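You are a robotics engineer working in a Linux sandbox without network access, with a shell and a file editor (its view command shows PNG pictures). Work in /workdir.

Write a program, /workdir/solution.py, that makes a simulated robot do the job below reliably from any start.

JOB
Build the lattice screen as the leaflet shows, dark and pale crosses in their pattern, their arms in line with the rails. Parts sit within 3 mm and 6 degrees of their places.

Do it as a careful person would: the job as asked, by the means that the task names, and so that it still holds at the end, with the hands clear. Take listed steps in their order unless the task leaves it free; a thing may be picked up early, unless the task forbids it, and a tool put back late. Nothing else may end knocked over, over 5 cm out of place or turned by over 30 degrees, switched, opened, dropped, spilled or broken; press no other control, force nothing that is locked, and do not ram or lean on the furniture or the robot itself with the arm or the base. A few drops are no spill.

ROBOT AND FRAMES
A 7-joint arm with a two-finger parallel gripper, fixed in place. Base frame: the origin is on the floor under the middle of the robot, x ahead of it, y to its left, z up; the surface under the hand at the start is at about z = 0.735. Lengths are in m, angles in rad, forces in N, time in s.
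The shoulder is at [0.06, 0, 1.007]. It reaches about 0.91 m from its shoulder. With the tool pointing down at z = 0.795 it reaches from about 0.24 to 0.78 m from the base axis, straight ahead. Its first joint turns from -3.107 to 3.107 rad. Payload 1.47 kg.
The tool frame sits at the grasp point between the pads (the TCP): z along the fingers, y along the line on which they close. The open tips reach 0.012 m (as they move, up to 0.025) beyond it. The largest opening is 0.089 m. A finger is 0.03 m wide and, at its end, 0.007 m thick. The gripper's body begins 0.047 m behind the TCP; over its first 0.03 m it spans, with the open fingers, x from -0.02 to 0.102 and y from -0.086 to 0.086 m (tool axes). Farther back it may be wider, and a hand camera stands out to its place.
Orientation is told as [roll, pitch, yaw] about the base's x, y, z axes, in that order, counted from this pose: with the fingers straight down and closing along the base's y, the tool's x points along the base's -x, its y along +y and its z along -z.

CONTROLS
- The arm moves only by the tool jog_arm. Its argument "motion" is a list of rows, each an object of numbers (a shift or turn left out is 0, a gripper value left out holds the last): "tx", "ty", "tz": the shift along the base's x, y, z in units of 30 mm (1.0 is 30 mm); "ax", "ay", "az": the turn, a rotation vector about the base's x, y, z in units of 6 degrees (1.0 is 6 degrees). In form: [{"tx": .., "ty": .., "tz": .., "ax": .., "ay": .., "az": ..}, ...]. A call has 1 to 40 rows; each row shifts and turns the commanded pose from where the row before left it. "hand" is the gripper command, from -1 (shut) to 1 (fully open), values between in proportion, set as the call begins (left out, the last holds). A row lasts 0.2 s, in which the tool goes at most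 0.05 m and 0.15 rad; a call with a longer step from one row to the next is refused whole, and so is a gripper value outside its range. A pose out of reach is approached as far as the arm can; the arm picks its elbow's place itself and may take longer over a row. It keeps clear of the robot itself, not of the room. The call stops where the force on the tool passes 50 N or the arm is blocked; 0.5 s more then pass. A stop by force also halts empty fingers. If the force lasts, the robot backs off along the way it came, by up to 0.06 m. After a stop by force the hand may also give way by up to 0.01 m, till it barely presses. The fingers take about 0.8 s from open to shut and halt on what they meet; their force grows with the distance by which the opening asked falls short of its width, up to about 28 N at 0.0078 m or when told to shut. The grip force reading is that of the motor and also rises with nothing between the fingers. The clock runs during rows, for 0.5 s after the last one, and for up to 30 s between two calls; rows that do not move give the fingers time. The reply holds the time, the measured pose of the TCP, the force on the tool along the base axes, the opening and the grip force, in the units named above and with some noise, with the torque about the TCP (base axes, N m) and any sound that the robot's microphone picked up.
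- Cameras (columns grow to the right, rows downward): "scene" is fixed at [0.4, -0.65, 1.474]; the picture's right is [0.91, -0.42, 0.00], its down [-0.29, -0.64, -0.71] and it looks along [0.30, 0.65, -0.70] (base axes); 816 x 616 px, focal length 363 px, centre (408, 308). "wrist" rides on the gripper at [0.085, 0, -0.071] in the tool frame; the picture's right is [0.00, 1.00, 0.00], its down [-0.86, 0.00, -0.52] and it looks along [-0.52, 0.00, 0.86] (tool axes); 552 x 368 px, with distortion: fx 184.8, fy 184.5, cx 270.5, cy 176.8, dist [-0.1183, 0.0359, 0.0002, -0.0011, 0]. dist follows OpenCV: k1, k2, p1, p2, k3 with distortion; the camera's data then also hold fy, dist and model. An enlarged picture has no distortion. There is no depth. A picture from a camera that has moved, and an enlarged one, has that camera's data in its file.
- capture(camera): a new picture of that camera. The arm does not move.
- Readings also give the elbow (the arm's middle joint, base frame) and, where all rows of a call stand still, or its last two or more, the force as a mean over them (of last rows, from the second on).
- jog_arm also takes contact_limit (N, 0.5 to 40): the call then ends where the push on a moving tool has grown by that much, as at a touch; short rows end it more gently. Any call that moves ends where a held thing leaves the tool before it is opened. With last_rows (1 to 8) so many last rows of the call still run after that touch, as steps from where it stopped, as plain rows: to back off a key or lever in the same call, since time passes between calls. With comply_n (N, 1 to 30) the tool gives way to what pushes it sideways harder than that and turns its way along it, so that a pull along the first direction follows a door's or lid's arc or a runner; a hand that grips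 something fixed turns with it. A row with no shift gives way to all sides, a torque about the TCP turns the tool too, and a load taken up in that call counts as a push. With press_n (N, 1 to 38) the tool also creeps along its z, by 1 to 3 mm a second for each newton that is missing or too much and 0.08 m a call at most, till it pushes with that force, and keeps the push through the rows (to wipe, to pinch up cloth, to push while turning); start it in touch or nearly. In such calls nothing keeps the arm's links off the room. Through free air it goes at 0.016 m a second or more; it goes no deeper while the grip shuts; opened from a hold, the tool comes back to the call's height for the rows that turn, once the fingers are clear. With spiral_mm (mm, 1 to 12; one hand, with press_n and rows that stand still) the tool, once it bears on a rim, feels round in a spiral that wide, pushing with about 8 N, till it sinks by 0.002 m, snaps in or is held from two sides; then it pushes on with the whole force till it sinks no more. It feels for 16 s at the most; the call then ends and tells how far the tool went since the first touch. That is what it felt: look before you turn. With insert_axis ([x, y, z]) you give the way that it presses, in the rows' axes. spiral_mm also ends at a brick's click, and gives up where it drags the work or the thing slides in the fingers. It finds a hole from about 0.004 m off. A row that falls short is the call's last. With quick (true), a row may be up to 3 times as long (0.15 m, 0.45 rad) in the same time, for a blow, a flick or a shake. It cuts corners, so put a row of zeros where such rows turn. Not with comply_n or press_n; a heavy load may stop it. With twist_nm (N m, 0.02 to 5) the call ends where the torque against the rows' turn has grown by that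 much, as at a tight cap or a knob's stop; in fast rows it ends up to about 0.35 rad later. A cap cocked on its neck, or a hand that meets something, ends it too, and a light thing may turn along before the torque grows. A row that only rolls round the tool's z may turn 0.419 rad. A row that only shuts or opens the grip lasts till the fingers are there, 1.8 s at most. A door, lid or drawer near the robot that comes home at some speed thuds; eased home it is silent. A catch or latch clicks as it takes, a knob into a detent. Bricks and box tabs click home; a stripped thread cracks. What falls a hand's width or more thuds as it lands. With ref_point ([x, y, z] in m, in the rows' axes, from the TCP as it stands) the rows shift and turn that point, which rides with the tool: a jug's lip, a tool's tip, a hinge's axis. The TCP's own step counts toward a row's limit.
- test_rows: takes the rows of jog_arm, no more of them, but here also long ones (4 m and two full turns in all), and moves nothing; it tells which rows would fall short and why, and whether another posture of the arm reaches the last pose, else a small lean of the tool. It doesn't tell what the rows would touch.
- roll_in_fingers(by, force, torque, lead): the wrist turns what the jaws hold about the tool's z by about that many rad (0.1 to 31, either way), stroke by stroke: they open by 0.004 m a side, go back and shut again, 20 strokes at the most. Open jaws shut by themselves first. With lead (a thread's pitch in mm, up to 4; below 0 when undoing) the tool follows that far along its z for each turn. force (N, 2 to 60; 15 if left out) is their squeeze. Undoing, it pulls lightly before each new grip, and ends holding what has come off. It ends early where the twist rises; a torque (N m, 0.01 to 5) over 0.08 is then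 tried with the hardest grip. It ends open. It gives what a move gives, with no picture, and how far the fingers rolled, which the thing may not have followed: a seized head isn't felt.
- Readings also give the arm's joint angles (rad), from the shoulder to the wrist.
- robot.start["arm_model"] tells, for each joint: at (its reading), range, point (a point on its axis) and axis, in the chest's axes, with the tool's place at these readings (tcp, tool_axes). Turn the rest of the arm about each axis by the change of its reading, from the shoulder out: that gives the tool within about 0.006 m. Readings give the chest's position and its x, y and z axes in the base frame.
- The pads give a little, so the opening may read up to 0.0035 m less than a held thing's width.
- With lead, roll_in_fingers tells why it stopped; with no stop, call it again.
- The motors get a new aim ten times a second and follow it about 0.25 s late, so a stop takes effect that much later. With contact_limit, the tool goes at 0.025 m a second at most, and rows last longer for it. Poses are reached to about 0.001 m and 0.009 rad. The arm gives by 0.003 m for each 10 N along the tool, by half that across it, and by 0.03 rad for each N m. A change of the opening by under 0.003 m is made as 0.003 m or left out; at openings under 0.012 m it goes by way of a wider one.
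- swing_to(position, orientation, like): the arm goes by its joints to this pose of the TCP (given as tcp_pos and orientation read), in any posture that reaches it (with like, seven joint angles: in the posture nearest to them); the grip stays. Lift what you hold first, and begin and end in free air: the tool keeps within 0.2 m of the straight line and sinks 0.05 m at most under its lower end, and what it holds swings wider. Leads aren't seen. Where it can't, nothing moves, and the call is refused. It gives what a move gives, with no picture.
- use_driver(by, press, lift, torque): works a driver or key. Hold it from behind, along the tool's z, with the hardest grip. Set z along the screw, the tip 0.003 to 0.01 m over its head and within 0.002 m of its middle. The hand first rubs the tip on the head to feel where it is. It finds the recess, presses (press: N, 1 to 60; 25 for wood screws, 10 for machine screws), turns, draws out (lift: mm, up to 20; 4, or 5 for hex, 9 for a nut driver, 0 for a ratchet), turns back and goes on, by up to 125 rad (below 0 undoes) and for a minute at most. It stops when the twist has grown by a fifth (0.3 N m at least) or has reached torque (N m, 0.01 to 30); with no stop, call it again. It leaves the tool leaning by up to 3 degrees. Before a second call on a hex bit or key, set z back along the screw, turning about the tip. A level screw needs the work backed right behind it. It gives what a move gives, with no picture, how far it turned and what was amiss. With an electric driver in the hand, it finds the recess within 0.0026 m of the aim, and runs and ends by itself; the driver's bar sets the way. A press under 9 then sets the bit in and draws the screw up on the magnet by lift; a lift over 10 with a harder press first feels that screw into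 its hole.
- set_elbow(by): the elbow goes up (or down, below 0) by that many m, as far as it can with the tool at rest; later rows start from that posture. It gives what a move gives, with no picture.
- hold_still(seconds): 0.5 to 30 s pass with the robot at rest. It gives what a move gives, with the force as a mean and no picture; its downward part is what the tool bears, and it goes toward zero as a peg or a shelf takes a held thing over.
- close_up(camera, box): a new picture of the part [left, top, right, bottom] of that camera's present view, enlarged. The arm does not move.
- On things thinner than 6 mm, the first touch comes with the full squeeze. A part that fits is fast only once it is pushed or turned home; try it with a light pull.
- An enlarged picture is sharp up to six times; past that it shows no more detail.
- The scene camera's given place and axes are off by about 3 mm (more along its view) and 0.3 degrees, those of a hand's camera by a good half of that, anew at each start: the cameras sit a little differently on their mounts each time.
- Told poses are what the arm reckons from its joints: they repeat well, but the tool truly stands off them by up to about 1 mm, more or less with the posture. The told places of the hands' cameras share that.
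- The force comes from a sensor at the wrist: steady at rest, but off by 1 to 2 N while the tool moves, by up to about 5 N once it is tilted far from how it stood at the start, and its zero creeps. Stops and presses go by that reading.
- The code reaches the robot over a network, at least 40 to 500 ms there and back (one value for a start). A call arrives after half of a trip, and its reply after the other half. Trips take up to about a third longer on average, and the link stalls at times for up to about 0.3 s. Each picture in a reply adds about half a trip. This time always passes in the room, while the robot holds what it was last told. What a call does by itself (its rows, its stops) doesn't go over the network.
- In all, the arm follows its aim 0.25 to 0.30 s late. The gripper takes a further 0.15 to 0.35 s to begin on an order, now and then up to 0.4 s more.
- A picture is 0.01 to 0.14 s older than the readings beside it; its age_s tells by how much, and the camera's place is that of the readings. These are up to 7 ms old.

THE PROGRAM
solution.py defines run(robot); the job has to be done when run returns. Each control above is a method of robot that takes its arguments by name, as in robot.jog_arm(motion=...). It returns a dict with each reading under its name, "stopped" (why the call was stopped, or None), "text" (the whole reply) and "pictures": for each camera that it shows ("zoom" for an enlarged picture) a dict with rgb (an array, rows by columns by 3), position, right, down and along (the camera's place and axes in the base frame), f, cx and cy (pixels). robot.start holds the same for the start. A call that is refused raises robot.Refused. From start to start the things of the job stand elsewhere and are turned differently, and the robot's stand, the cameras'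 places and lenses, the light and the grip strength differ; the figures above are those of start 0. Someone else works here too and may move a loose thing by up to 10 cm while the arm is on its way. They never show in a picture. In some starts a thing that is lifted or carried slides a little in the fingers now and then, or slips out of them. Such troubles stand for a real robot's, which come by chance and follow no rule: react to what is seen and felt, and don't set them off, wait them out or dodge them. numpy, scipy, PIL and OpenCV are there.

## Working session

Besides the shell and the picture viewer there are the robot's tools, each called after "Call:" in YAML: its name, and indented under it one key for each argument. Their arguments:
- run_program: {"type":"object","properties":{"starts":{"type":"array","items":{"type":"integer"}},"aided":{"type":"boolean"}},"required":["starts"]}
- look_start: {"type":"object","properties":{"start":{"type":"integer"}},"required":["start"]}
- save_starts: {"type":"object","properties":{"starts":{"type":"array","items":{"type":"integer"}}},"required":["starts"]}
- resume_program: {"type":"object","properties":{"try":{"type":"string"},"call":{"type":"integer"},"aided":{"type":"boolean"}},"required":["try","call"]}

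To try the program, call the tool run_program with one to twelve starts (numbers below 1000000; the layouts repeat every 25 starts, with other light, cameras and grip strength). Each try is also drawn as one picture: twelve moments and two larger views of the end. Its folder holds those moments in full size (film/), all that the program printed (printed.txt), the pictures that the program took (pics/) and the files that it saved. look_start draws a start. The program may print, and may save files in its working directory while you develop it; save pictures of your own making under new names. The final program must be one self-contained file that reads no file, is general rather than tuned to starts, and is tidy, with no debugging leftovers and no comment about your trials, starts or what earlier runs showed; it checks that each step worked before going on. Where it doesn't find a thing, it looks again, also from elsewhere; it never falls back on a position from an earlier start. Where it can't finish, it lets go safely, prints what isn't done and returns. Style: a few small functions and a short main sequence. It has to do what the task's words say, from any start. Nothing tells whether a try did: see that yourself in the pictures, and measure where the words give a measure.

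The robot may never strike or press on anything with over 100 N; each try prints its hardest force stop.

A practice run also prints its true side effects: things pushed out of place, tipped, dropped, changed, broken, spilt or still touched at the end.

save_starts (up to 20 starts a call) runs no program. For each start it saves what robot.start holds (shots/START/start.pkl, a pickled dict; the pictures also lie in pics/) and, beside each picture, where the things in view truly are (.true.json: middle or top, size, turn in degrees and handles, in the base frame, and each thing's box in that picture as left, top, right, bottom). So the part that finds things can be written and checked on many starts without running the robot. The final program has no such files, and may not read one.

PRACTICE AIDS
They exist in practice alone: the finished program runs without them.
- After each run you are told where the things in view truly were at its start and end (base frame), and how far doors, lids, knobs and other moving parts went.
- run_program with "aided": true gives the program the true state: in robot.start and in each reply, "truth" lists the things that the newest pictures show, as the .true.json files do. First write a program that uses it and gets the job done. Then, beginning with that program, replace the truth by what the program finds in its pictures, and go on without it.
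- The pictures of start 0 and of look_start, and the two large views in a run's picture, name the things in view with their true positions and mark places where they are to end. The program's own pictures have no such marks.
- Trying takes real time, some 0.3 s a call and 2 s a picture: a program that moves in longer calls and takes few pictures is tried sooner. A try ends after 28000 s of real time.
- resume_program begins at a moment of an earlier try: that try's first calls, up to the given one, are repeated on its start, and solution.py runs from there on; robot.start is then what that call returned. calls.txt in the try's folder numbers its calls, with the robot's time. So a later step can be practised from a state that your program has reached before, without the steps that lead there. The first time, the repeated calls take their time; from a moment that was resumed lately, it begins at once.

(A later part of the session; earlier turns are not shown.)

View /workdir/runs/002_start0/pics/001_zoom.png

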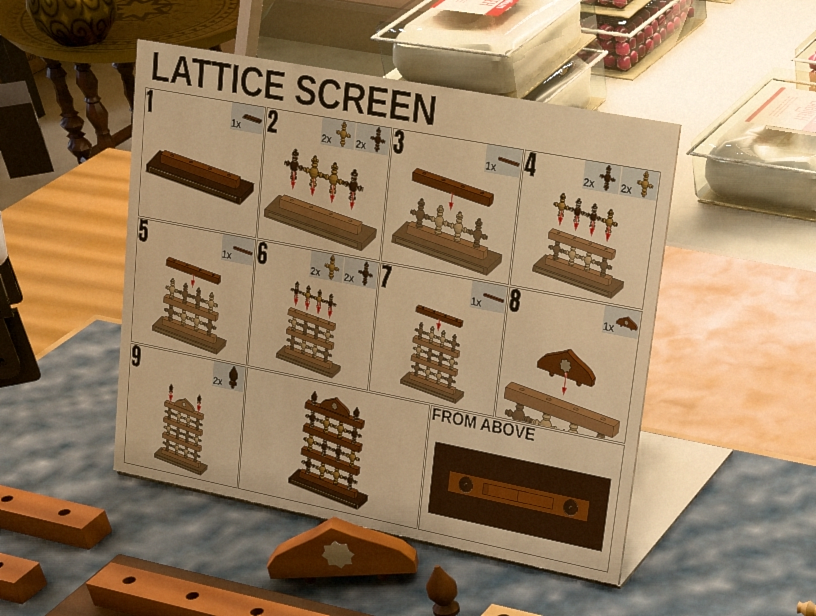

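View /workdir/runs/002_start0/pics/006_zoom.png

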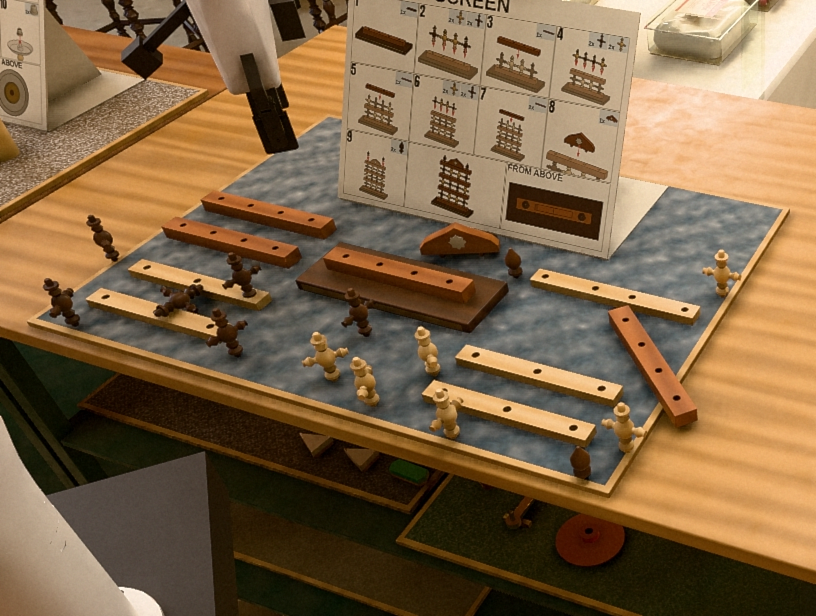

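View /workdir/runs/002_start0/pics/008_zoom.png

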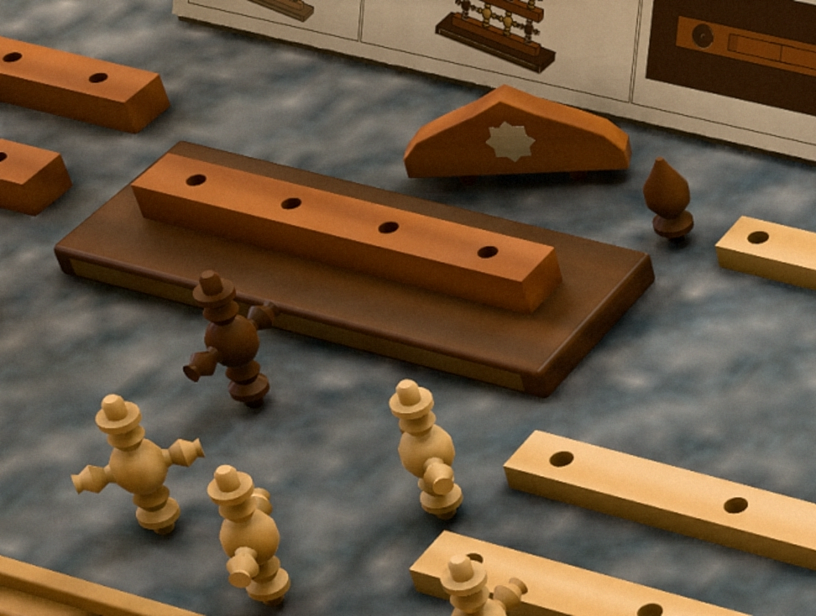

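View /workdir/runs/002_start0/film.png

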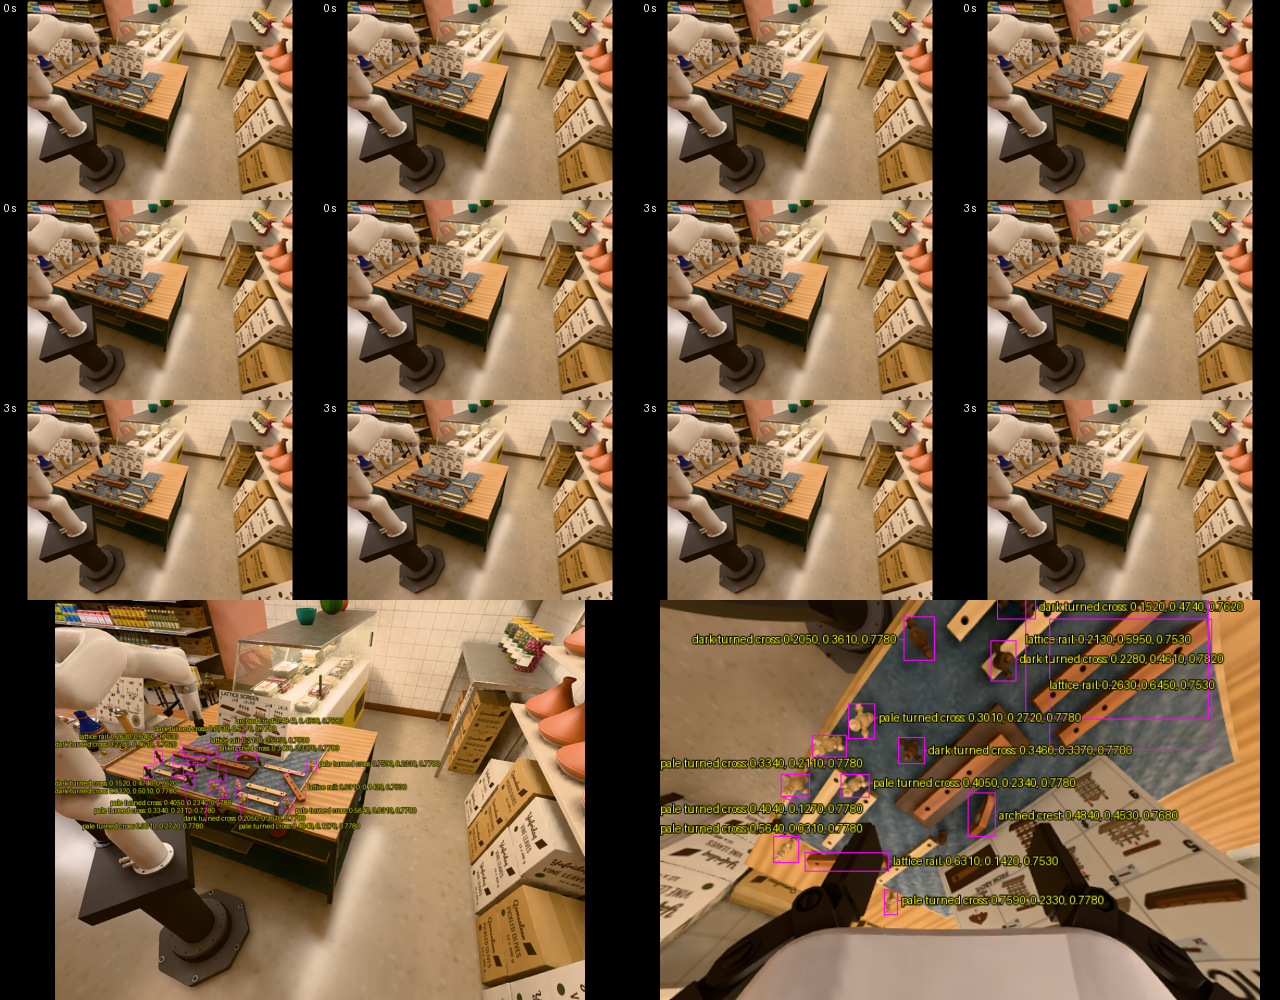

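View /workdir/runs/002_start0/pics/002_zoom.png

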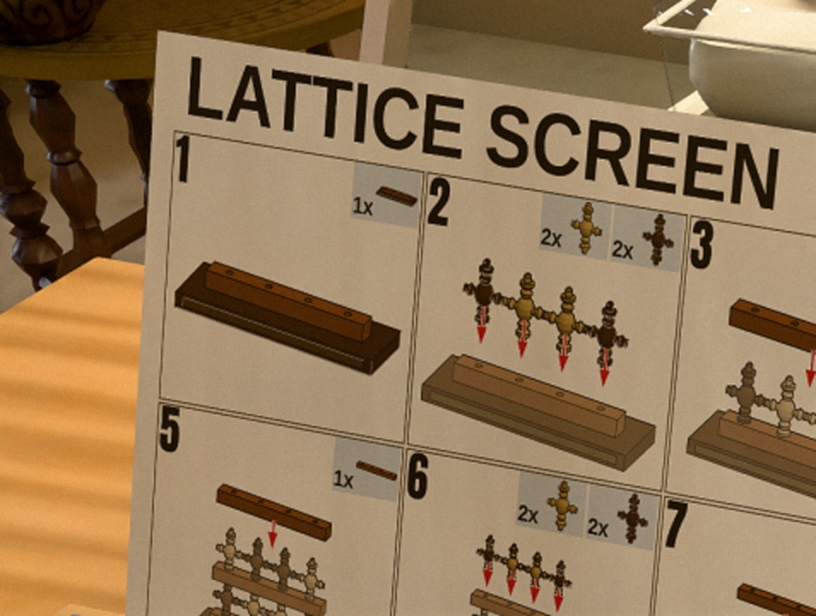

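View /workdir/runs/002_start0/pics/003_zoom.png

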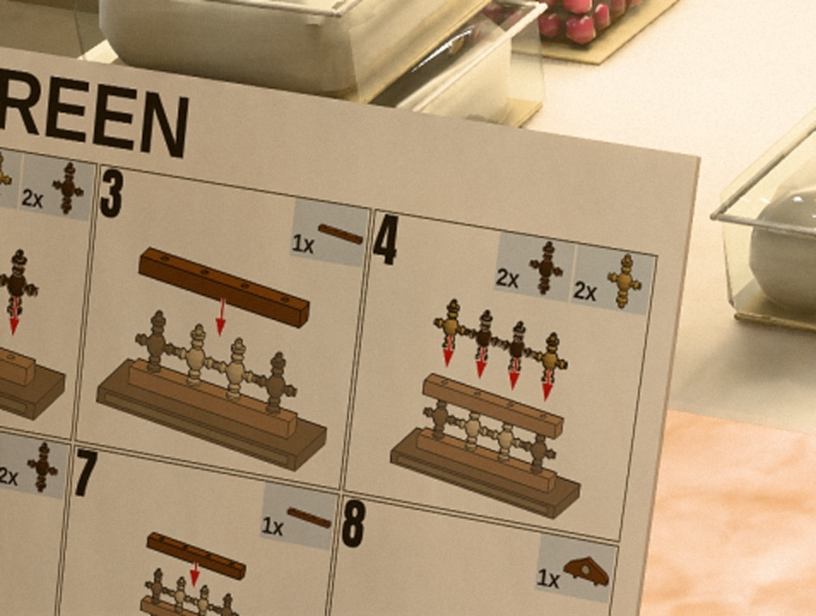

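View /workdir/runs/002_start0/pics/004_zoom.png

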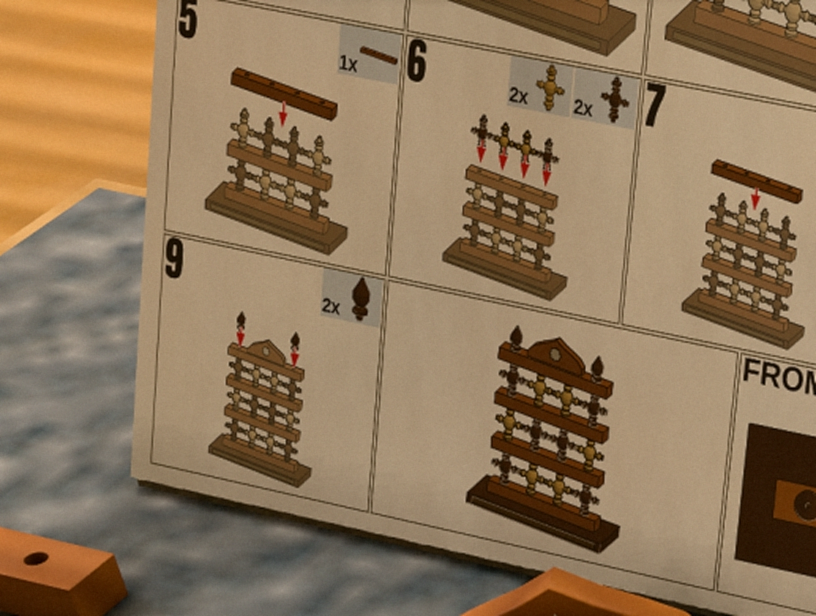

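View /workdir/runs/002_start0/pics/005_zoom.png

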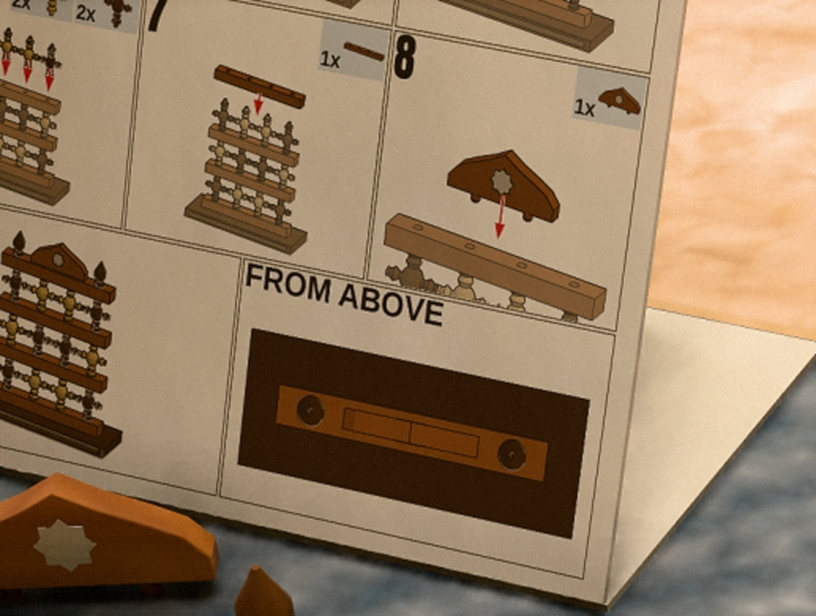

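View /workdir/runs/002_start0/pics/007_zoom.png

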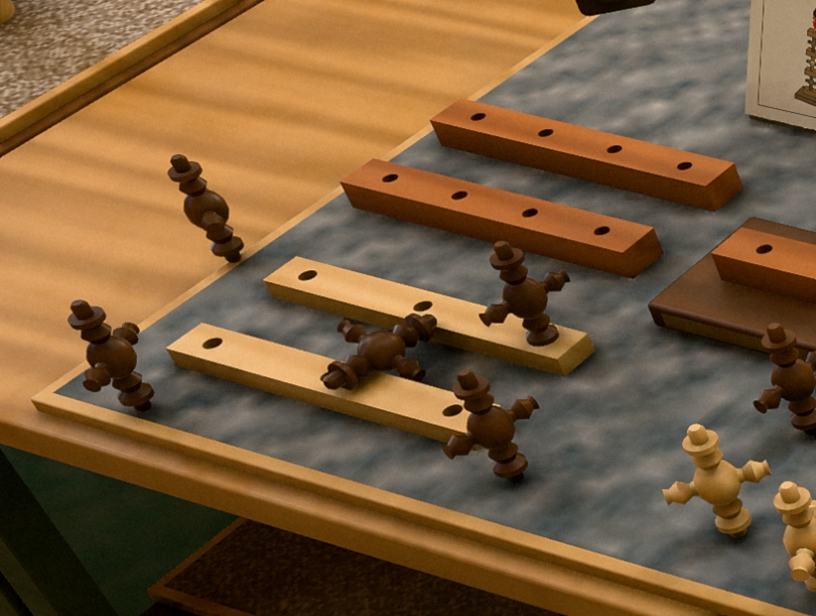

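```bash
cd /workdir; cat > show_true.py <<'E'
import json,sys,pickle
for s in sys.argv[1:]:
    d=pickle.load(open(f'shots/{s}/start.pkl','rb'))
    print('==',s,d['tcp_pos'],d['orientation'],d['joint angles'],d['pictures']['scene']['position'],d['pictures']['scene']['f'],d['pictures']['scene']['rgb'].shape,d['pictures']['wrist']['f'])
    t=json.load(open(f'shots/{s}/pics/000_scene.true.json'))['things']
    for x in sorted(t,key=lambda x:x['name']): print('  ',x['name'][:10],x['centre'],x['yaw'],x['tilt'],x['foot_top_z'], x['size'] if 'cross' not in x['name'] and 'rail' not in x['name'] else '')
E
python3 show_true.py 1 2 3 4 5 6 7 8 9 10 11
python3 - <<'E'
from PIL import Image
ims=[Image.open(f'/workdir/shots/{s}/pics/000_scene.png') for s in range(1,7)]
W=Image.new('RGB',(816*2,616*3))
for i,m in enumerate(ims): W.paste(m,((i%2)*816,(i//2)*616))
W.save('/workdir/m.png')
E
```

```text
== 1 [0.0855, 0.4698, 0.9984] [0.002, 0.0, 0.0] [1.513, -0.017, 0.003, 1.97, 0.0, 1.187, -1.625] [0.05  0.65  1.314] 382.7 (616, 816, 3) 184.8
   arched cre [0.817, 0.329, 0.768] -81.0 0 [0.744, 0.792] [0.1, 0.014, 0.048]
   dark turne [0.231, 0.449, 0.778] -111.0 0 [0.744, 0.812] 
   dark turne [0.288, 0.385, 0.778] -40.0 0 [0.744, 0.812] 
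   dark turne [0.107, 0.597, 0.778] 94.0 0 [0.744, 0.812] 
   dark turne [0.138, 0.68, 0.778] -153.0 0 [0.744, 0.812] 
   dark turne [0.245, 0.641, 0.778] -42.0 0 [0.744, 0.812] 
   dark turne [0.155, 0.547, 0.778] 117.0 0 [0.744, 0.812] 
   lattice ra [0.284, 0.666, 0.753] -45.0 0 [0.744, 0.762] 
   lattice ra [0.327, 0.765, 0.753] 126.0 0 [0.744, 0.762] 
   lattice ra [0.659, 0.291, 0.753] -45.0 0 [0.744, 0.762] 
   pale turne [0.498, 0.178, 0.778] -9.0 0 [0.744, 0.812] 
   pale turne [0.383, 0.414, 0.778] -170.0 0 [0.744, 0.812] 
   pale turne [0.358, 0.358, 0.778] 107.0 0 [0.744, 0.812] 
   pale turne [0.421, 0.291, 0.778] -41.0 0 [0.744, 0.812] 
   pale turne [0.638, 0.098, 0.778] 66.0 0 [0.744, 0.812] 
   pale turne [0.463, 0.316, 0.778] -70.0 0 [0.744, 0.812] 
== 2 [0.3437, 0.1528, 1.007] [-0.002, 0.0, 0.0] [1.044, -0.595, -0.443, 2.409, -0.253, 1.293, -2.402] [0.05  0.65  1.314] 273.5 (616, 816, 3) 184.8
   arched cre [0.456, 0.4, 0.768] 155.0 0 [0.744, 0.792] [0.1, 0.014, 0.048]
   dark turne [0.133, 0.552, 0.761] 136.0 69 [0.739, 0.783] 
   dark turne [-0.051, 0.565, 0.745] -126.0 90 [0.729, 0.761] 
   dark turne [-0.01, 0.477, 0.778] 173.0 0 [0.744, 0.812] 
   dark turne [0.303, 0.276, 0.778] -118.0 0 [0.744, 0.812] 
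   dark turne [0.211, 0.343, 0.778] -118.0 0 [0.744, 0.812] 
   dark turne [0.055, 0.574, 0.778] -151.0 0 [0.744, 0.812] 
   lattice ra [0.178, 0.56, 0.753] -45.0 0 [0.744, 0.762] 
   lattice ra [0.266, 0.667, 0.753] 23.0 0 [0.744, 0.762] 
   lattice ra [0.553, 0.185, 0.753] -45.0 0 [0.744, 0.762] 
   pale turne [0.235, 0.277, 0.778] 67.0 0 [0.744, 0.812] 
   pale turne [0.539, 0.055, 0.778] 137.0 0 [0.744, 0.812] 
   pale turne [0.32, 0.212, 0.778] 23.0 0 [0.744, 0.812] 
   pale turne [0.436, 0.154, 0.778] -13.0 0 [0.744, 0.812] 
   pale turne [0.581, 0.084, 0.778] -169.0 0 [0.744, 0.812] 
   pale turne [0.768, 0.137, 0.745] 75.0 90 [0.729, 0.761] 
== 3 [0.0558, 0.5203, 1.001] [0.0, 0.0, 0.0] [1.571, 0.15, 0.01, 1.761, -0.002, 1.232, -1.56] [0.22  0.65  1.314] 308.4 (616, 816, 3) 184.8
   arched cre [0.552, 0.422, 0.772] 44.0 0 [0.748, 0.796] [0.1, 0.014, 0.048]
   dark turne [0.071, 0.541, 0.778] 144.0 0 [0.744, 0.812] 
   dark turne [-0.013, 0.643, 0.778] -16.0 0 [0.744, 0.812] 
   dark turne [0.222, 0.632, 0.778] 138.0 0 [0.744, 0.812] 
   dark turne [0.166, 0.537, 0.778] 77.0 0 [0.744, 0.812] 
   dark turne [0.03, 0.723, 0.778] 175.0 0 [0.744, 0.812] 
   dark turne [0.064, 0.633, 0.761] -56.0 68 [0.738, 0.784] 
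   lattice ra [0.128, 0.767, 0.753] -56.0 0 [0.744, 0.762] 
   lattice ra [0.228, 0.751, 0.753] -45.0 0 [0.744, 0.762] 
   lattice ra [0.554, 0.284, 0.753] -53.0 0 [0.744, 0.762] 
   pale turne [0.341, 0.26, 0.778] -103.0 0 [0.744, 0.812] 
   pale turne [0.337, 0.389, 0.778] -148.0 0 [0.744, 0.812] 
   pale turne [0.308, 0.339, 0.778] 133.0 0 [0.744, 0.812] 
   pale turne [0.134, 0.467, 0.778] 148.0 0 [0.744, 0.812] 
   pale turne [0.726, 0.375, 0.778] 2.0 0 [0.744, 0.812] 
   pale turne [0.521, 0.19, 0.778] 99.0 0 [0.744, 0.812] 
== 4 [0.1067, 0.4289, 1.0895] [0.0, 0.002, 0.0] [1.445, -0.157, 0.016, 1.861, 0.003, 1.44, -1.682] [0.05  0.65  1.474] 326.0 (616, 816, 3) 184.8
   arched cre [0.608, 0.433, 0.768] 129.0 0 [0.744, 0.792] [0.1, 0.014, 0.048]
   dark turne [0.254, 0.4, 0.778] 96.0 0 [0.744, 0.812] 
   dark turne [0.109, 0.602, 0.778] 81.0 0 [0.744, 0.812] 
   dark turne [0.054, 0.541, 0.778] 4.0 0 [0.744, 0.812] 
   dark turne [0.209, 0.588, 0.778] 19.0 0 [0.744, 0.812] 
   dark turne [0.296, 0.429, 0.778] -34.0 0 [0.744, 0.812] 
   dark turne [0.184, 0.435, 0.778] -13.0 0 [0.744, 0.812] 
   lattice ra [0.213, 0.666, 0.753] -45.0 0 [0.744, 0.762] 
   lattice ra [0.3, 0.793, 0.753] -97.0 0 [0.744, 0.762] 
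   lattice ra [0.62, 0.27, 0.753] 125.0 0 [0.744, 0.762] 
   pale turne [0.368, 0.233, 0.778] -178.0 0 [0.744, 0.812] 
   pale turne [0.286, 0.352, 0.778] -147.0 0 [0.744, 0.812] 
   pale turne [0.445, 0.273, 0.778] -99.0 0 [0.744, 0.812] 
   pale turne [0.602, 0.162, 0.778] 50.0 0 [0.744, 0.812] 
   pale turne [0.409, 0.343, 0.778] -175.0 0 [0.744, 0.812] 
   pale turne [0.548, 0.079, 0.778] 18.0 0 [0.744, 0.812] 
== 5 [0.3717, 0.1234, 1.0851] [0.0, 0.002, -0.002] [1.215, -0.621, -0.593, 2.143, -0.33, 1.536, -2.414] [0.05  0.65  1.474] 334.1 (616, 816, 3) 184.8
   arched cre [0.687, 0.279, 0.768] 24.0 0 [0.744, 0.792] [0.1, 0.014, 0.048]
   dark turne [0.322, 0.277, 0.778] 95.0 0 [0.744, 0.812] 
   dark turne [-0.077, 0.559, 0.745] -165.0 90 [0.729, 0.761] 
   dark turne [0.001, 0.47, 0.778] 144.0 0 [0.744, 0.812] 
   dark turne [0.28, 0.207, 0.778] -25.0 0 [0.744, 0.812] 
   dark turne [0.179, 0.482, 0.778] -95.0 0 [0.744, 0.812] 
   dark turne [0.032, 0.565, 0.754] -143.0 90 [0.738, 0.77] 
   lattice ra [0.178, 0.56, 0.753] -45.0 0 [0.744, 0.762] 
   lattice ra [0.224, 0.67, 0.753] 1.0 0 [0.744, 0.762] 
   lattice ra [0.57, 0.16, 0.753] -34.0 0 [0.744, 0.762] 
   pale turne [0.34, 0.179, 0.778] -120.0 0 [0.744, 0.812] 
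   pale turne [0.265, 0.315, 0.778] -5.0 0 [0.744, 0.812] 
   pale turne [0.737, 0.2, 0.778] -107.0 0 [0.744, 0.812] 
   pale turne [0.395, 0.221, 0.778] 138.0 0 [0.744, 0.812] 
   pale turne [0.598, -0.021, 0.745] 180.0 90 [0.729, 0.761] 
   pale turne [0.45, 0.009, 0.778] 161.0 0 [0.744, 0.812] 
== 6 [0.4547, 0.0864, 1.0129] [0.0, 0.0, 0.0] [1.637, -0.737, -1.091, 2.121, -0.644, 1.447, -2.37] [0.05  0.65  1.314] 306.9 (616, 816, 3) 184.8
   arched cre [0.761, 0.305, 0.772] -139.0 0 [0.748, 0.796] [0.1, 0.014, 0.048]
   dark turne [0.515, 0.309, 0.778] 18.0 0 [0.744, 0.812] 
   dark turne [0.438, 0.394, 0.778] -154.0 0 [0.744, 0.812] 
   dark turne [0.156, 0.656, 0.769] -161.0 0 [0.735, 0.803] 
   dark turne [0.283, 0.406, 0.778] 41.0 0 [0.744, 0.812] 
   dark turne [0.457, 0.345, 0.778] -150.0 0 [0.744, 0.812] 
   dark turne [0.194, 0.465, 0.778] -59.0 0 [0.744, 0.812] 
   lattice ra [0.319, 0.631, 0.753] -45.0 0 [0.744, 0.762] 
   lattice ra [0.358, 0.761, 0.753] -60.0 0 [0.744, 0.762] 
   lattice ra [0.694, 0.256, 0.753] -45.0 0 [0.744, 0.762] 
   pale turne [0.362, 0.306, 0.778] 149.0 0 [0.744, 0.812] 
   pale turne [0.462, 0.243, 0.778] 167.0 0 [0.744, 0.812] 
   pale turne [0.639, 0.258, 0.76] -36.0 69 [0.731, 0.79] 
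   pale turne [0.576, 0.19, 0.778] -60.0 0 [0.744, 0.812] 
   pale turne [0.356, 0.384, 0.778] 98.0 0 [0.744, 0.812] 
   pale turne [0.716, 0.17, 0.778] 142.0 0 [0.744, 0.812] 
== 7 [0.2704, 0.3284, 1.0077] [-0.002, -0.002, 0.0] [0.953, -0.291, 0.044, 2.222, 0.012, 1.21, -2.15] [ 0.22  -0.5    1.314] 388.5 (616, 816, 3) 184.8
   arched cre [0.746, 0.347, 0.768] -2.0 0 [0.744, 0.792] [0.1, 0.014, 0.048]
   dark turne [0.2, 0.439, 0.778] -109.0 0 [0.744, 0.812] 
   dark turne [0.175, 0.542, 0.778] -8.0 0 [0.744, 0.812] 
   dark turne [0.19, 0.615, 0.778] 47.0 0 [0.744, 0.812] 
   dark turne [0.051, 0.585, 0.778] -73.0 0 [0.744, 0.812] 
   dark turne [0.284, 0.352, 0.778] 159.0 0 [0.744, 0.812] 
   dark turne [0.261, 0.473, 0.778] 1.0 0 [0.744, 0.812] 
   lattice ra [0.213, 0.666, 0.753] -45.0 0 [0.744, 0.762] 
   lattice ra [0.262, 0.76, 0.753] 127.0 0 [0.744, 0.762] 
   lattice ra [0.588, 0.291, 0.753] -45.0 0 [0.744, 0.762] 
   pale turne [0.362, 0.397, 0.778] 15.0 0 [0.744, 0.812] 
   pale turne [0.334, 0.309, 0.778] -26.0 0 [0.744, 0.812] 
   pale turne [0.608, 0.146, 0.778] -148.0 0 [0.744, 0.812] 
   pale turne [0.423, 0.311, 0.778] 161.0 0 [0.744, 0.812] 
   pale turne [0.523, 0.115, 0.778] 13.0 0 [0.744, 0.812] 
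   pale turne [0.557, 0.272, 0.761] 125.0 68 [0.731, 0.79] 
== 8 [0.1972, 0.4843, 1.064] [0.002, 0.0, 0.002] [1.292, 0.08, 0.003, 1.667, 0.0, 1.391, -1.848] [ 0.4   -0.65   1.474] 419.7 (616, 816, 3) 184.8
   arched cre [0.403, 0.533, 0.768] 124.0 0 [0.744, 0.792] [0.1, 0.014, 0.048]
   dark turne [0.121, 0.616, 0.778] 47.0 0 [0.744, 0.812] 
   dark turne [0.22, 0.37, 0.778] 70.0 0 [0.744, 0.812] 
   dark turne [-0.116, 0.741, 0.745] 39.0 90 [0.729, 0.761] 
   dark turne [0.146, 0.48, 0.778] -121.0 0 [0.744, 0.812] 
   dark turne [0.076, 0.644, 0.778] -9.0 0 [0.744, 0.812] 
   dark turne [-0.069, 0.607, 0.778] -96.0 0 [0.744, 0.812] 
   lattice ra [-0.011, 0.766, 0.753] -8.0 6 [0.735, 0.77] 
   lattice ra [0.186, 0.776, 0.753] -46.0 0 [0.744, 0.762] 
   lattice ra [0.482, 0.327, 0.753] -45.0 0 [0.744, 0.762] 
   pale turne [0.299, 0.243, 0.778] -61.0 0 [0.744, 0.812] 
   pale turne [0.499, 0.177, 0.778] -88.0 0 [0.744, 0.812] 
   pale turne [0.387, 0.149, 0.778] -46.0 0 [0.744, 0.812] 
   pale turne [0.435, 0.219, 0.758] 93.0 75 [0.73, 0.786] 
   pale turne [0.145, 0.401, 0.778] -163.0 0 [0.744, 0.812] 
   pale turne [0.283, 0.347, 0.778] 39.0 0 [0.744, 0.812] 
== 9 [0.3521, 0.0893, 1.0962] [0.0, 0.0, 0.0] [1.131, -0.723, -0.539, 2.176, -0.347, 1.611, -2.449] [0.22   0.65   1.4735] 282.8 (616, 816, 3) 184.8
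   arched cre [0.527, 0.506, 0.768] 119.0 0 [0.744, 0.792] [0.1, 0.014, 0.048]
   dark turne [0.439, 0.327, 0.778] -73.0 0 [0.744, 0.812] 
   dark turne [0.214, 0.387, 0.778] 174.0 0 [0.744, 0.812] 
   dark turne [0.135, 0.653, 0.778] 86.0 0 [0.744, 0.812] 
   dark turne [0.311, 0.571, 0.778] 48.0 0 [0.744, 0.812] 
   dark turne [0.268, 0.407, 0.778] 151.0 0 [0.744, 0.812] 
   dark turne [0.339, 0.356, 0.778] -30.0 0 [0.744, 0.812] 
   lattice ra [0.16, 0.727, 0.753] 126.0 5 [0.735, 0.77] 
   lattice ra [0.278, 0.753, 0.753] 156.0 0 [0.744, 0.762] 
   lattice ra [0.818, 0.272, 0.753] -104.0 8 [0.735, 0.771] 
   pale turne [0.667, 0.192, 0.778] -12.0 0 [0.744, 0.812] 
   pale turne [0.526, 0.201, 0.778] 51.0 0 [0.744, 0.812] 
   pale turne [0.356, 0.271, 0.778] 66.0 0 [0.744, 0.812] 
   pale turne [0.489, 0.27, 0.782] -45.0 0 [0.748, 0.816] 
   pale turne [0.561, 0.254, 0.778] -7.0 0 [0.744, 0.812] 
   pale turne [0.651, 0.125, 0.778] -90.0 0 [0.744, 0.812] 
== 10 [0.4455, 0.1246, 1.0377] [0.0, 0.0, -0.002] [1.616, -0.599, -1.023, 2.07, -0.508, 1.433, -2.381] [0.05  0.5   1.474] 290.2 (616, 816, 3) 184.8
   arched cre [0.653, 0.265, 0.772] -115.0 0 [0.748, 0.796] [0.1, 0.014, 0.048]
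   dark turne [0.24, 0.481, 0.778] -81.0 0 [0.744, 0.812] 
   dark turne [0.195, 0.325, 0.778] 170.0 0 [0.744, 0.812] 
   dark turne [0.273, 0.262, 0.778] -62.0 0 [0.744, 0.812] 
   dark turne [0.336, 0.281, 0.778] 48.0 0 [0.744, 0.812] 
   dark turne [0.084, 0.61, 0.778] -98.0 0 [0.744, 0.812] 
   dark turne [0.016, 0.554, 0.778] 84.0 0 [0.744, 0.812] 
   lattice ra [0.213, 0.595, 0.753] -45.0 0 [0.744, 0.762] 
   lattice ra [0.263, 0.645, 0.753] -45.0 0 [0.744, 0.762] 
   lattice ra [0.588, 0.221, 0.753] -45.0 0 [0.744, 0.762] 
   pale turne [0.546, 0.048, 0.778] 39.0 0 [0.744, 0.812] 
   pale turne [0.443, 0.085, 0.778] 104.0 0 [0.744, 0.812] 
   pale turne [0.312, 0.33, 0.778] -148.0 0 [0.744, 0.812] 
   pale turne [0.491, 0.054, 0.778] 41.0 0 [0.744, 0.812] 
   pale turne [0.546, 0.191, 0.778] 140.0 0 [0.744, 0.812] 
   pale turne [0.495, 0.144, 0.778] 143.0 0 [0.744, 0.812] 
== 11 [0.1222, 0.4639, 1.0232] [0.0, 0.0, 0.002] [1.377, -0.035, 0.059, 1.918, 0.002, 1.258, -1.707] [0.4   0.65  1.314] 347.7 (616, 816, 3) 184.8
   arched cre [0.641, 0.37, 0.768] -66.0 0 [0.744, 0.792] [0.1, 0.014, 0.048]
   dark turne [0.25, 0.304, 0.778] -87.0 0 [0.744, 0.812] 
   dark turne [0.012, 0.704, 0.778] 56.0 0 [0.744, 0.812] 
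   dark turne [0.132, 0.524, 0.778] -143.0 0 [0.744, 0.812] 
   dark turne [0.147, 0.467, 0.778] 71.0 0 [0.744, 0.812] 
   dark turne [0.12, 0.403, 0.778] -79.0 0 [0.744, 0.812] 
   dark turne [-0.004, 0.519, 0.778] 136.0 0 [0.744, 0.812] 
   lattice ra [0.143, 0.666, 0.753] -45.0 0 [0.744, 0.762] 
   lattice ra [0.192, 0.716, 0.753] -45.0 0 [0.744, 0.762] 
   lattice ra [0.547, 0.265, 0.753] -42.0 0 [0.744, 0.762] 
   pale turne [0.401, 0.238, 0.778] -51.0 0 [0.744, 0.812] 
   pale turne [0.19, 0.363, 0.778] -131.0 0 [0.744, 0.812] 
   pale turne [0.409, 0.148, 0.778] 7.0 0 [0.744, 0.812] 
   pale turne [0.255, 0.404, 0.778] 10.0 0 [0.744, 0.812] 
   pale turne [0.338, 0.3, 0.778] -91.0 0 [0.744, 0.812] 
   pale turne [0.451, 0.088, 0.778] 62.0 0 [0.744, 0.812] 
```

View /workdir/m.png

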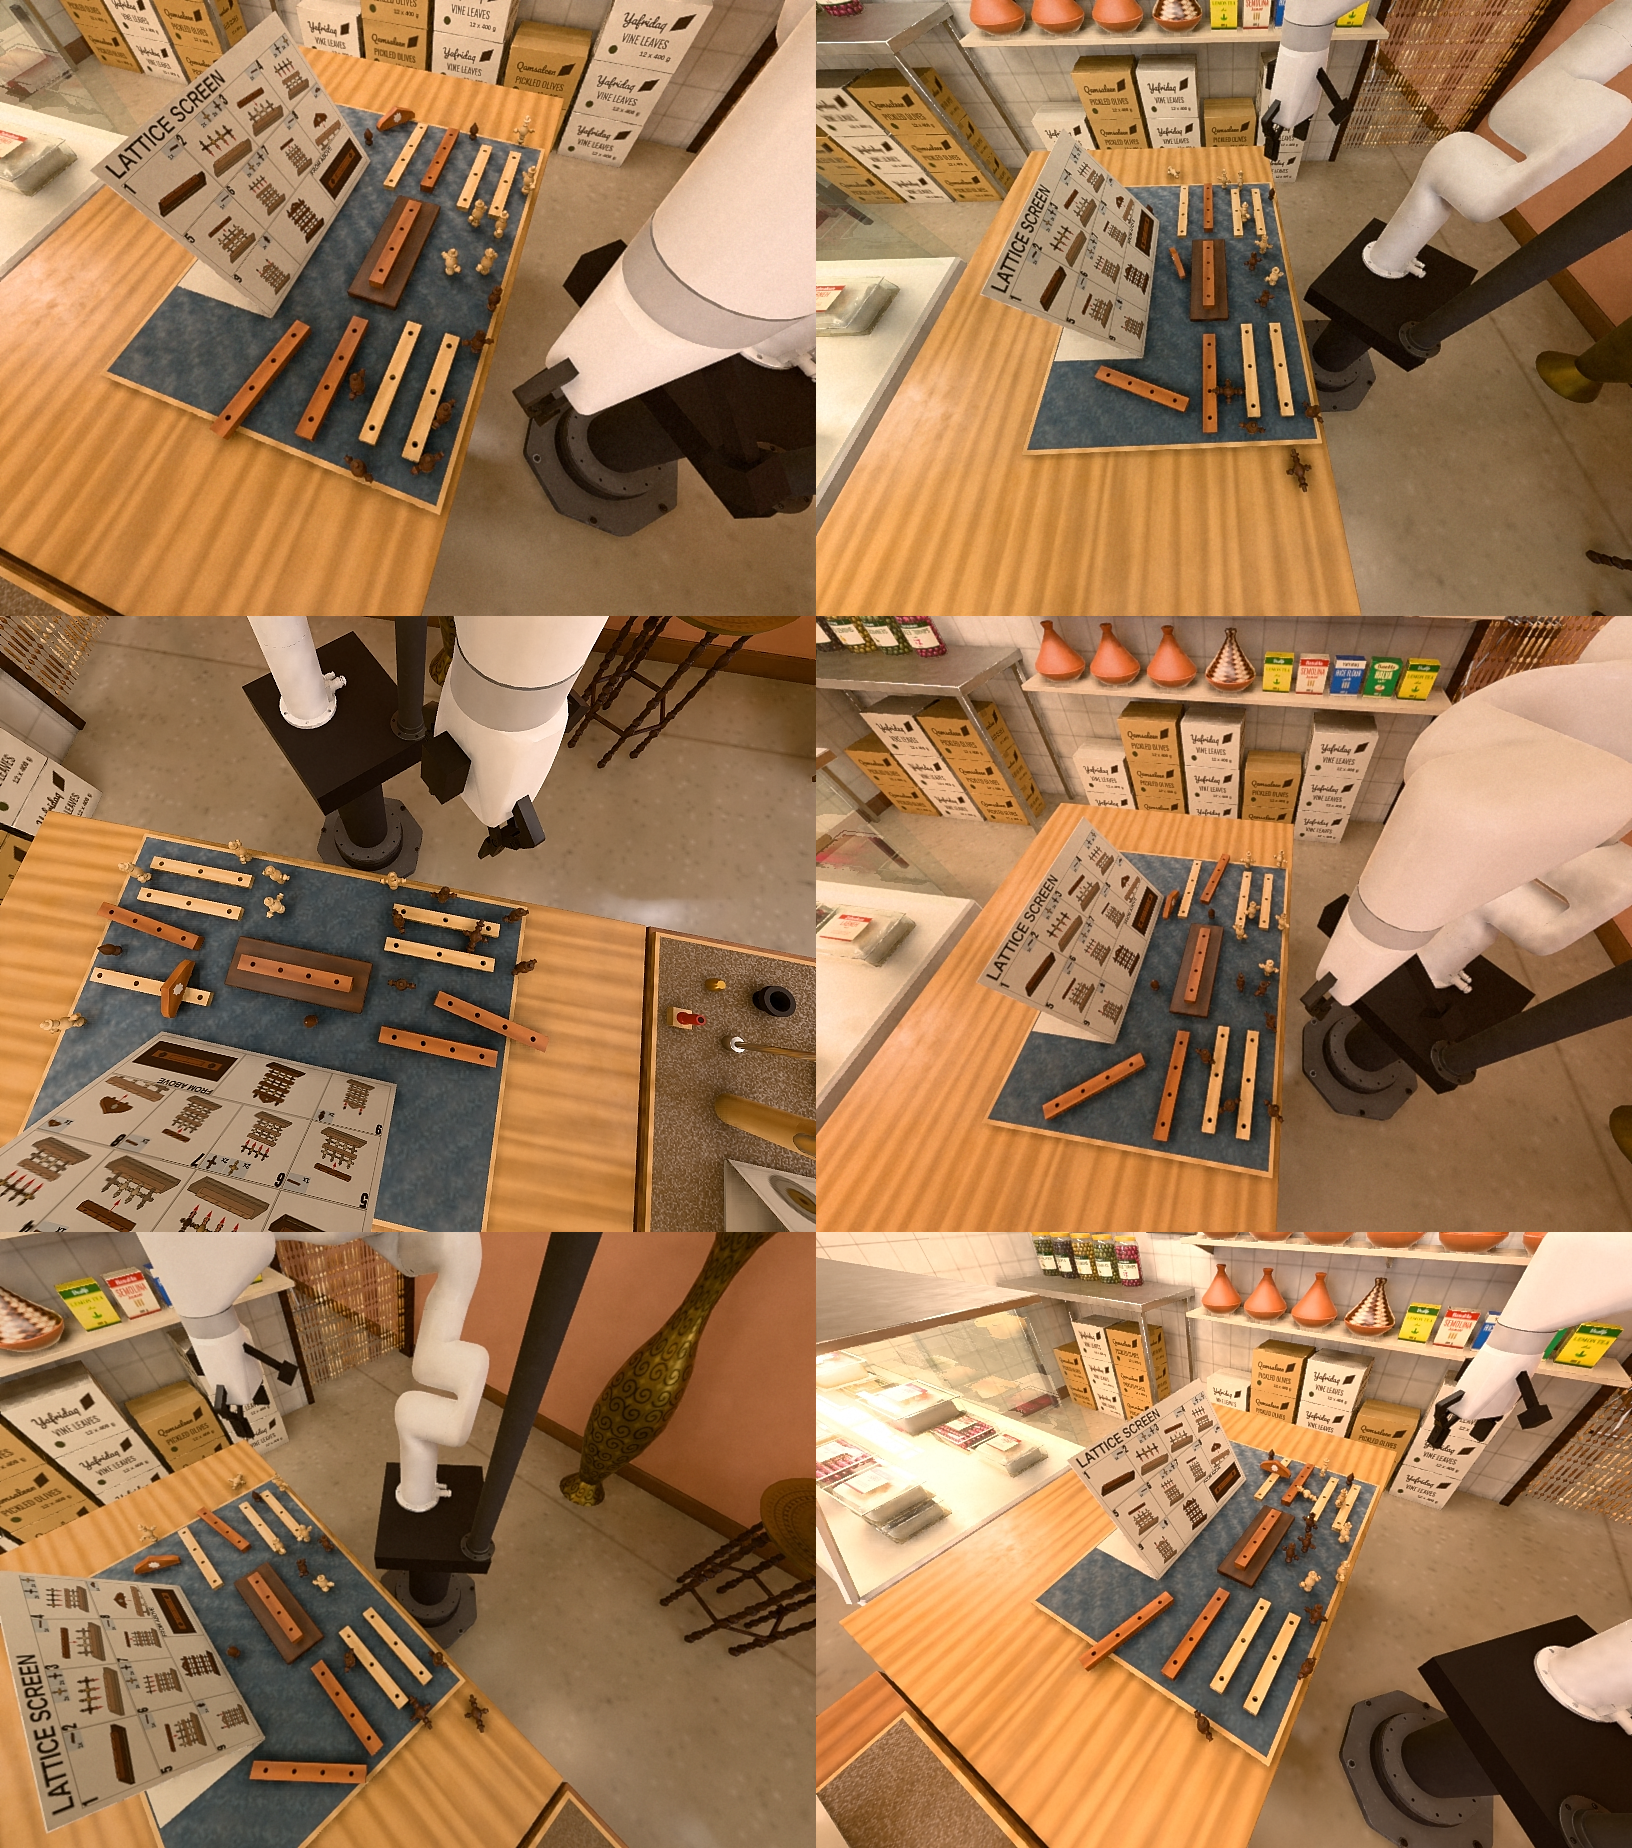

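```bash
cd /workdir; cat > solution.py <<'E'
import numpy as np, time
from scipy.spatial.transform import Rotation as Rot
R0=np.diag([-1.,1,-1])
def pose(r):
    return np.array(r['tcp_pos']), Rot.from_euler('xyz',r['orientation']).as_matrix()@R0
def run(robot):
    st={'r':robot.start}
    def go(p,yaw,pitch=0,**kw):
        R=Rot.from_euler('xyz',[0,np.radians(pitch),np.radians(yaw)]).as_matrix()@R0
        p0,Rc=pose(st['r'])
        d=np.array(p)-p0; w=Rot.from_matrix(R@Rc.T).as_rotvec()
        n=int(max(np.linalg.norm(d)/0.04,np.linalg.norm(w)/0.14))+1
        row=dict(zip(['tx','ty','tz','ax','ay','az'],map(float,np.r_[d/n/0.03,w/n/np.radians(6)])))
        t=time.time()
        r=robot.jog_arm(motion=[row]*n,**kw); st['r']=r
        print('go',p,yaw,n,'real',round(time.time()-t,2),list(r['pictures']),r['text'].replace('\n','; '))
        return r
    def zoom(P,half):
        t=time.time()
        c=st['r']['pictures'].get('wrist') or robot.capture(camera='wrist')['pictures']['wrist']
        v=np.array(P)-c['position']; x,y=v@c['right']/(v@c['along']),v@c['down']/(v@c['along'])
        u,w=c['cx']+c['f']*x,c['cy']+c['f']*y
        r=robot.close_up(camera='wrist',box=[u-half*1.5,w-half,u+half*1.5,w+half])
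        z=r['pictures']['zoom']
        print('zoom',[u-half*1.5,w-half,u+half*1.5,w+half],round(time.time()-t,2),{k:(v if k!='rgb' else v.shape) for k,v in z.items()},list(r.keys()))
    go([0.36,0.40,0.95],-45)
    go([0.36,0.40,0.90],-45)
    zoom([0.346,0.337,0.778],40)
    zoom([0.40,0.40,0.77],70)
    go([0.30,0.27,0.87],-90)
    zoom([0.301,0.272,0.778],40)
    go([0.30,0.23,0.87],-90,hand=-0.5)
    zoom([0.301,0.272,0.778],40)
    t=time.time()
    r=robot.hold_still(seconds=0.5); print(time.time()-t,r['text'],r['pictures'].keys())
    t=time.time()
    r=robot.swing_to(position=[0.36,0.40,0.95],orientation=[0,0,0.8]); print(time.time()-t,r['text'],r['pictures'].keys())
    t=time.time()
    r=robot.test_rows(motion=[{'tx':15}]); print(time.time()-t,r)
    r=robot.capture(camera='wrist'); print(r['text'],r.keys())
E
```

```text
(no output)
```

Call:
run_program:
  starts: [0]

```text
start 0: the program ran to its end; ended at 13 s after 16 calls; force stops 0; side effects: none; picture: runs/003_start0/film.png
truly, at the start (base frame, m): dark turned cross middle [0.152, 0.474, 0.762], turned -49.0 degrees; pale turned cross middle [0.564, 0.031, 0.778], turned 135.0 degrees; pale turned cross middle [0.405, 0.234, 0.778], turned 94.0 degrees; dark turned cross middle [0.228, 0.461, 0.782], turned -150.0 degrees; lattice rail middle [0.213, 0.595, 0.753], turned -45.0 degrees; pale turned cross middle [0.759, 0.233, 0.778], turned 138.0 degrees; dark turned cross middle [0.032, 0.501, 0.778], turned -109.0 degrees; dark turned cross middle [0.346, 0.337, 0.778], turned -140.0 degrees; pale turned cross middle [0.334, 0.211, 0.778], turned -107.0 degrees; lattice rail middle [0.263, 0.645, 0.753], turned -45.0 degrees; dark turned cross middle [0.205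, 0.361, 0.778], turned 31.0 degrees; pale turned cross middle [0.404, 0.127, 0.778], turned -138.0 degrees; pale turned cross middle [0.301, 0.272, 0.778], turned -177.0 degrees; dark turned cross middle [0.073, 0.627, 0.778], turned 102.0 degrees; lattice rail middle [0.631, 0.142, 0.753], turned -88.0 degrees; arched crest middle [0.484, 0.453, 0.768], turned -20.0 degrees
truly, at the end (base frame, m): dark turned cross middle [0.152, 0.474, 0.762], turned -49.0 degrees; pale turned cross middle [0.564, 0.031, 0.778], turned 135.0 degrees; pale turned cross middle [0.405, 0.234, 0.778], turned 94.0 degrees; dark turned cross middle [0.228, 0.461, 0.782], turned -150.0 degrees; lattice rail middle [0.213, 0.595, 0.753], turned -45.0 degrees; pale turned cross middle [0.759, 0.233, 0.778], turned 138.0 degrees; dark turned cross middle [0.032, 0.501, 0.778], turned -109.0 degrees; dark turned cross middle [0.346, 0.337, 0.778], turned -140.0 degrees; pale turned cross middle [0.334, 0.211, 0.778], turned -107.0 degrees; lattice rail middle [0.263, 0.645, 0.753], turned -45.0 degrees; dark turned cross middle [0.205, 0.361, 0.778], turned 31.0 degrees; pale turned cross middle [0.404, 0.127, 0.778], turned -138.0 degrees; pale turned cross middle [0.301, 0.272, 0.778], turned -177.0 degrees; dark turned cross middle [0.073, 0.627, 0.778], turned 102.0 degrees; lattice rail middle [0.631, 0.142, 0.753], turned -88.0 degrees; arched crest middle [0.484, 0.453, 0.768], turned -20.0 degrees
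own': array([-0.0033, -0.8556,  0.5177]), 'along': array([-8.000e-04, -5.177e-01, -8.556e-01]), 'f': 831.0, 'cx': 271.6, 'cy': 249.8, 'age_s': 0.052, 'rgb': (372, 552, 3)} ['stopped', 'text', '4.50 times; it has an f, cx and cy of its own', 'pictures']
go [0.3, 0.23, 0.87] -90 1 real 1.04 [] clock: 7.9; tcp_pos: [0.3004, 0.2302, 0.8702]; orientation: [0.002, -0.003, -1.572]; force: [0.1, 0.0, -0.3]; torque: [-0.01, 0.02, -0.01]; finger_gap: 0.0232; grip_force: 0.1; joint angles: [0.888, -0.321, -0.124, 2.663, -0.059, 0.798, -0.759]; elbow: [0.038, -0.037, 1.3012]; joints allow a turn about the tool's z of: [4.189, -3.142]; chest position: [-0.0001, 0.0001, 1.007]; chest axes: [[1.0, 0.0, 0.0], [0.0, 1.0, 0.0], [0.0, 0.0, 1.0]]
zoom [np.float64(210.4619068234581), np.float64(82.26650395856899), np.float64(330.4619068234581), np.float64(162.266503958569)] 0.99 {'position': array([0.3009, 0.3155, 0.9419]), 'right': array([ 1.e+00, -6.e-04,  1.e-03]), 'down': array([-0.0011, -0.8548,  0.519 ]), 'along': array([ 5.000e-04, -5.190e-01, -8.548e-01]), 'f': 814.0, 'cx': 275.3, 'cy': 435.9, 'age_s': 0.029, 'rgb': (372, 552, 3)} ['stopped', 'text', '4.40 times; it has an f, cx and cy of its own', 'pictures']
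0.9009225368499756 clock: 9.5
tcp_pos: [0.3004, 0.2303, 0.8702]
orientation: [0.002, -0.002, -1.572]
force: [-0.1, -0.1, -0.4]
mean force: [0.05, 0.02, -0.25]
torque: [0.01, -0.01, 0.0]
finger_gap: 0.0223
grip_force: 0.0
joint angles: [0.888, -0.321, -0.124, 2.663, -0.059, 0.798, -0.759]
elbow: [0.038, -0.037, 1.3019]
chest position: [-0.0001, 0.0001, 1.007]
chest axes: [[1.0, 0.0, 0.0], [0.0, 1.0, 0.0], [0.0, 0.0, 1.0]] dict_keys([])
2.1116151809692383 clock: 12.7
tcp_pos: [0.3599, 0.4008, 0.9507]
orientation: [0.0, -0.002, 0.8]
force: [0.0, 0.4, 0.2]
torque: [-0.02, 0.01, 0.01]
finger_gap: 0.0223
grip_force: 0.0
joint angles: [-0.197, 0.305, 1.232, 1.941, -0.323, 1.115, -2.777]
elbow: [0.172, 0.0279, 1.2808]
chest position: [-0.0001, 0.0002, 1.007]
chest axes: [[1.0, 0.0, 0.0], [0.0, 1.0, -0.0001], [0.0, 0.0001, 1.0]] dict_keys([])
0.5158717632293701 {'stopped': None, 'text': 'would fall short: row 1 (row 1: joint 7 at its end (1 is at the shoulder); short by 0.186 m and 0.0 rad; no clear posture reaches the last pose from here)', 'would fall short': 'row 1 (row 1: joint 7 at its end (1 is at the shoulder); short by 0.186 m and 0.0 rad; no clear posture reaches the last pose from here)', 'pictures': {}}
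taken dict_keys(['stopped', 'text', 'taken', 'pictures'])
```

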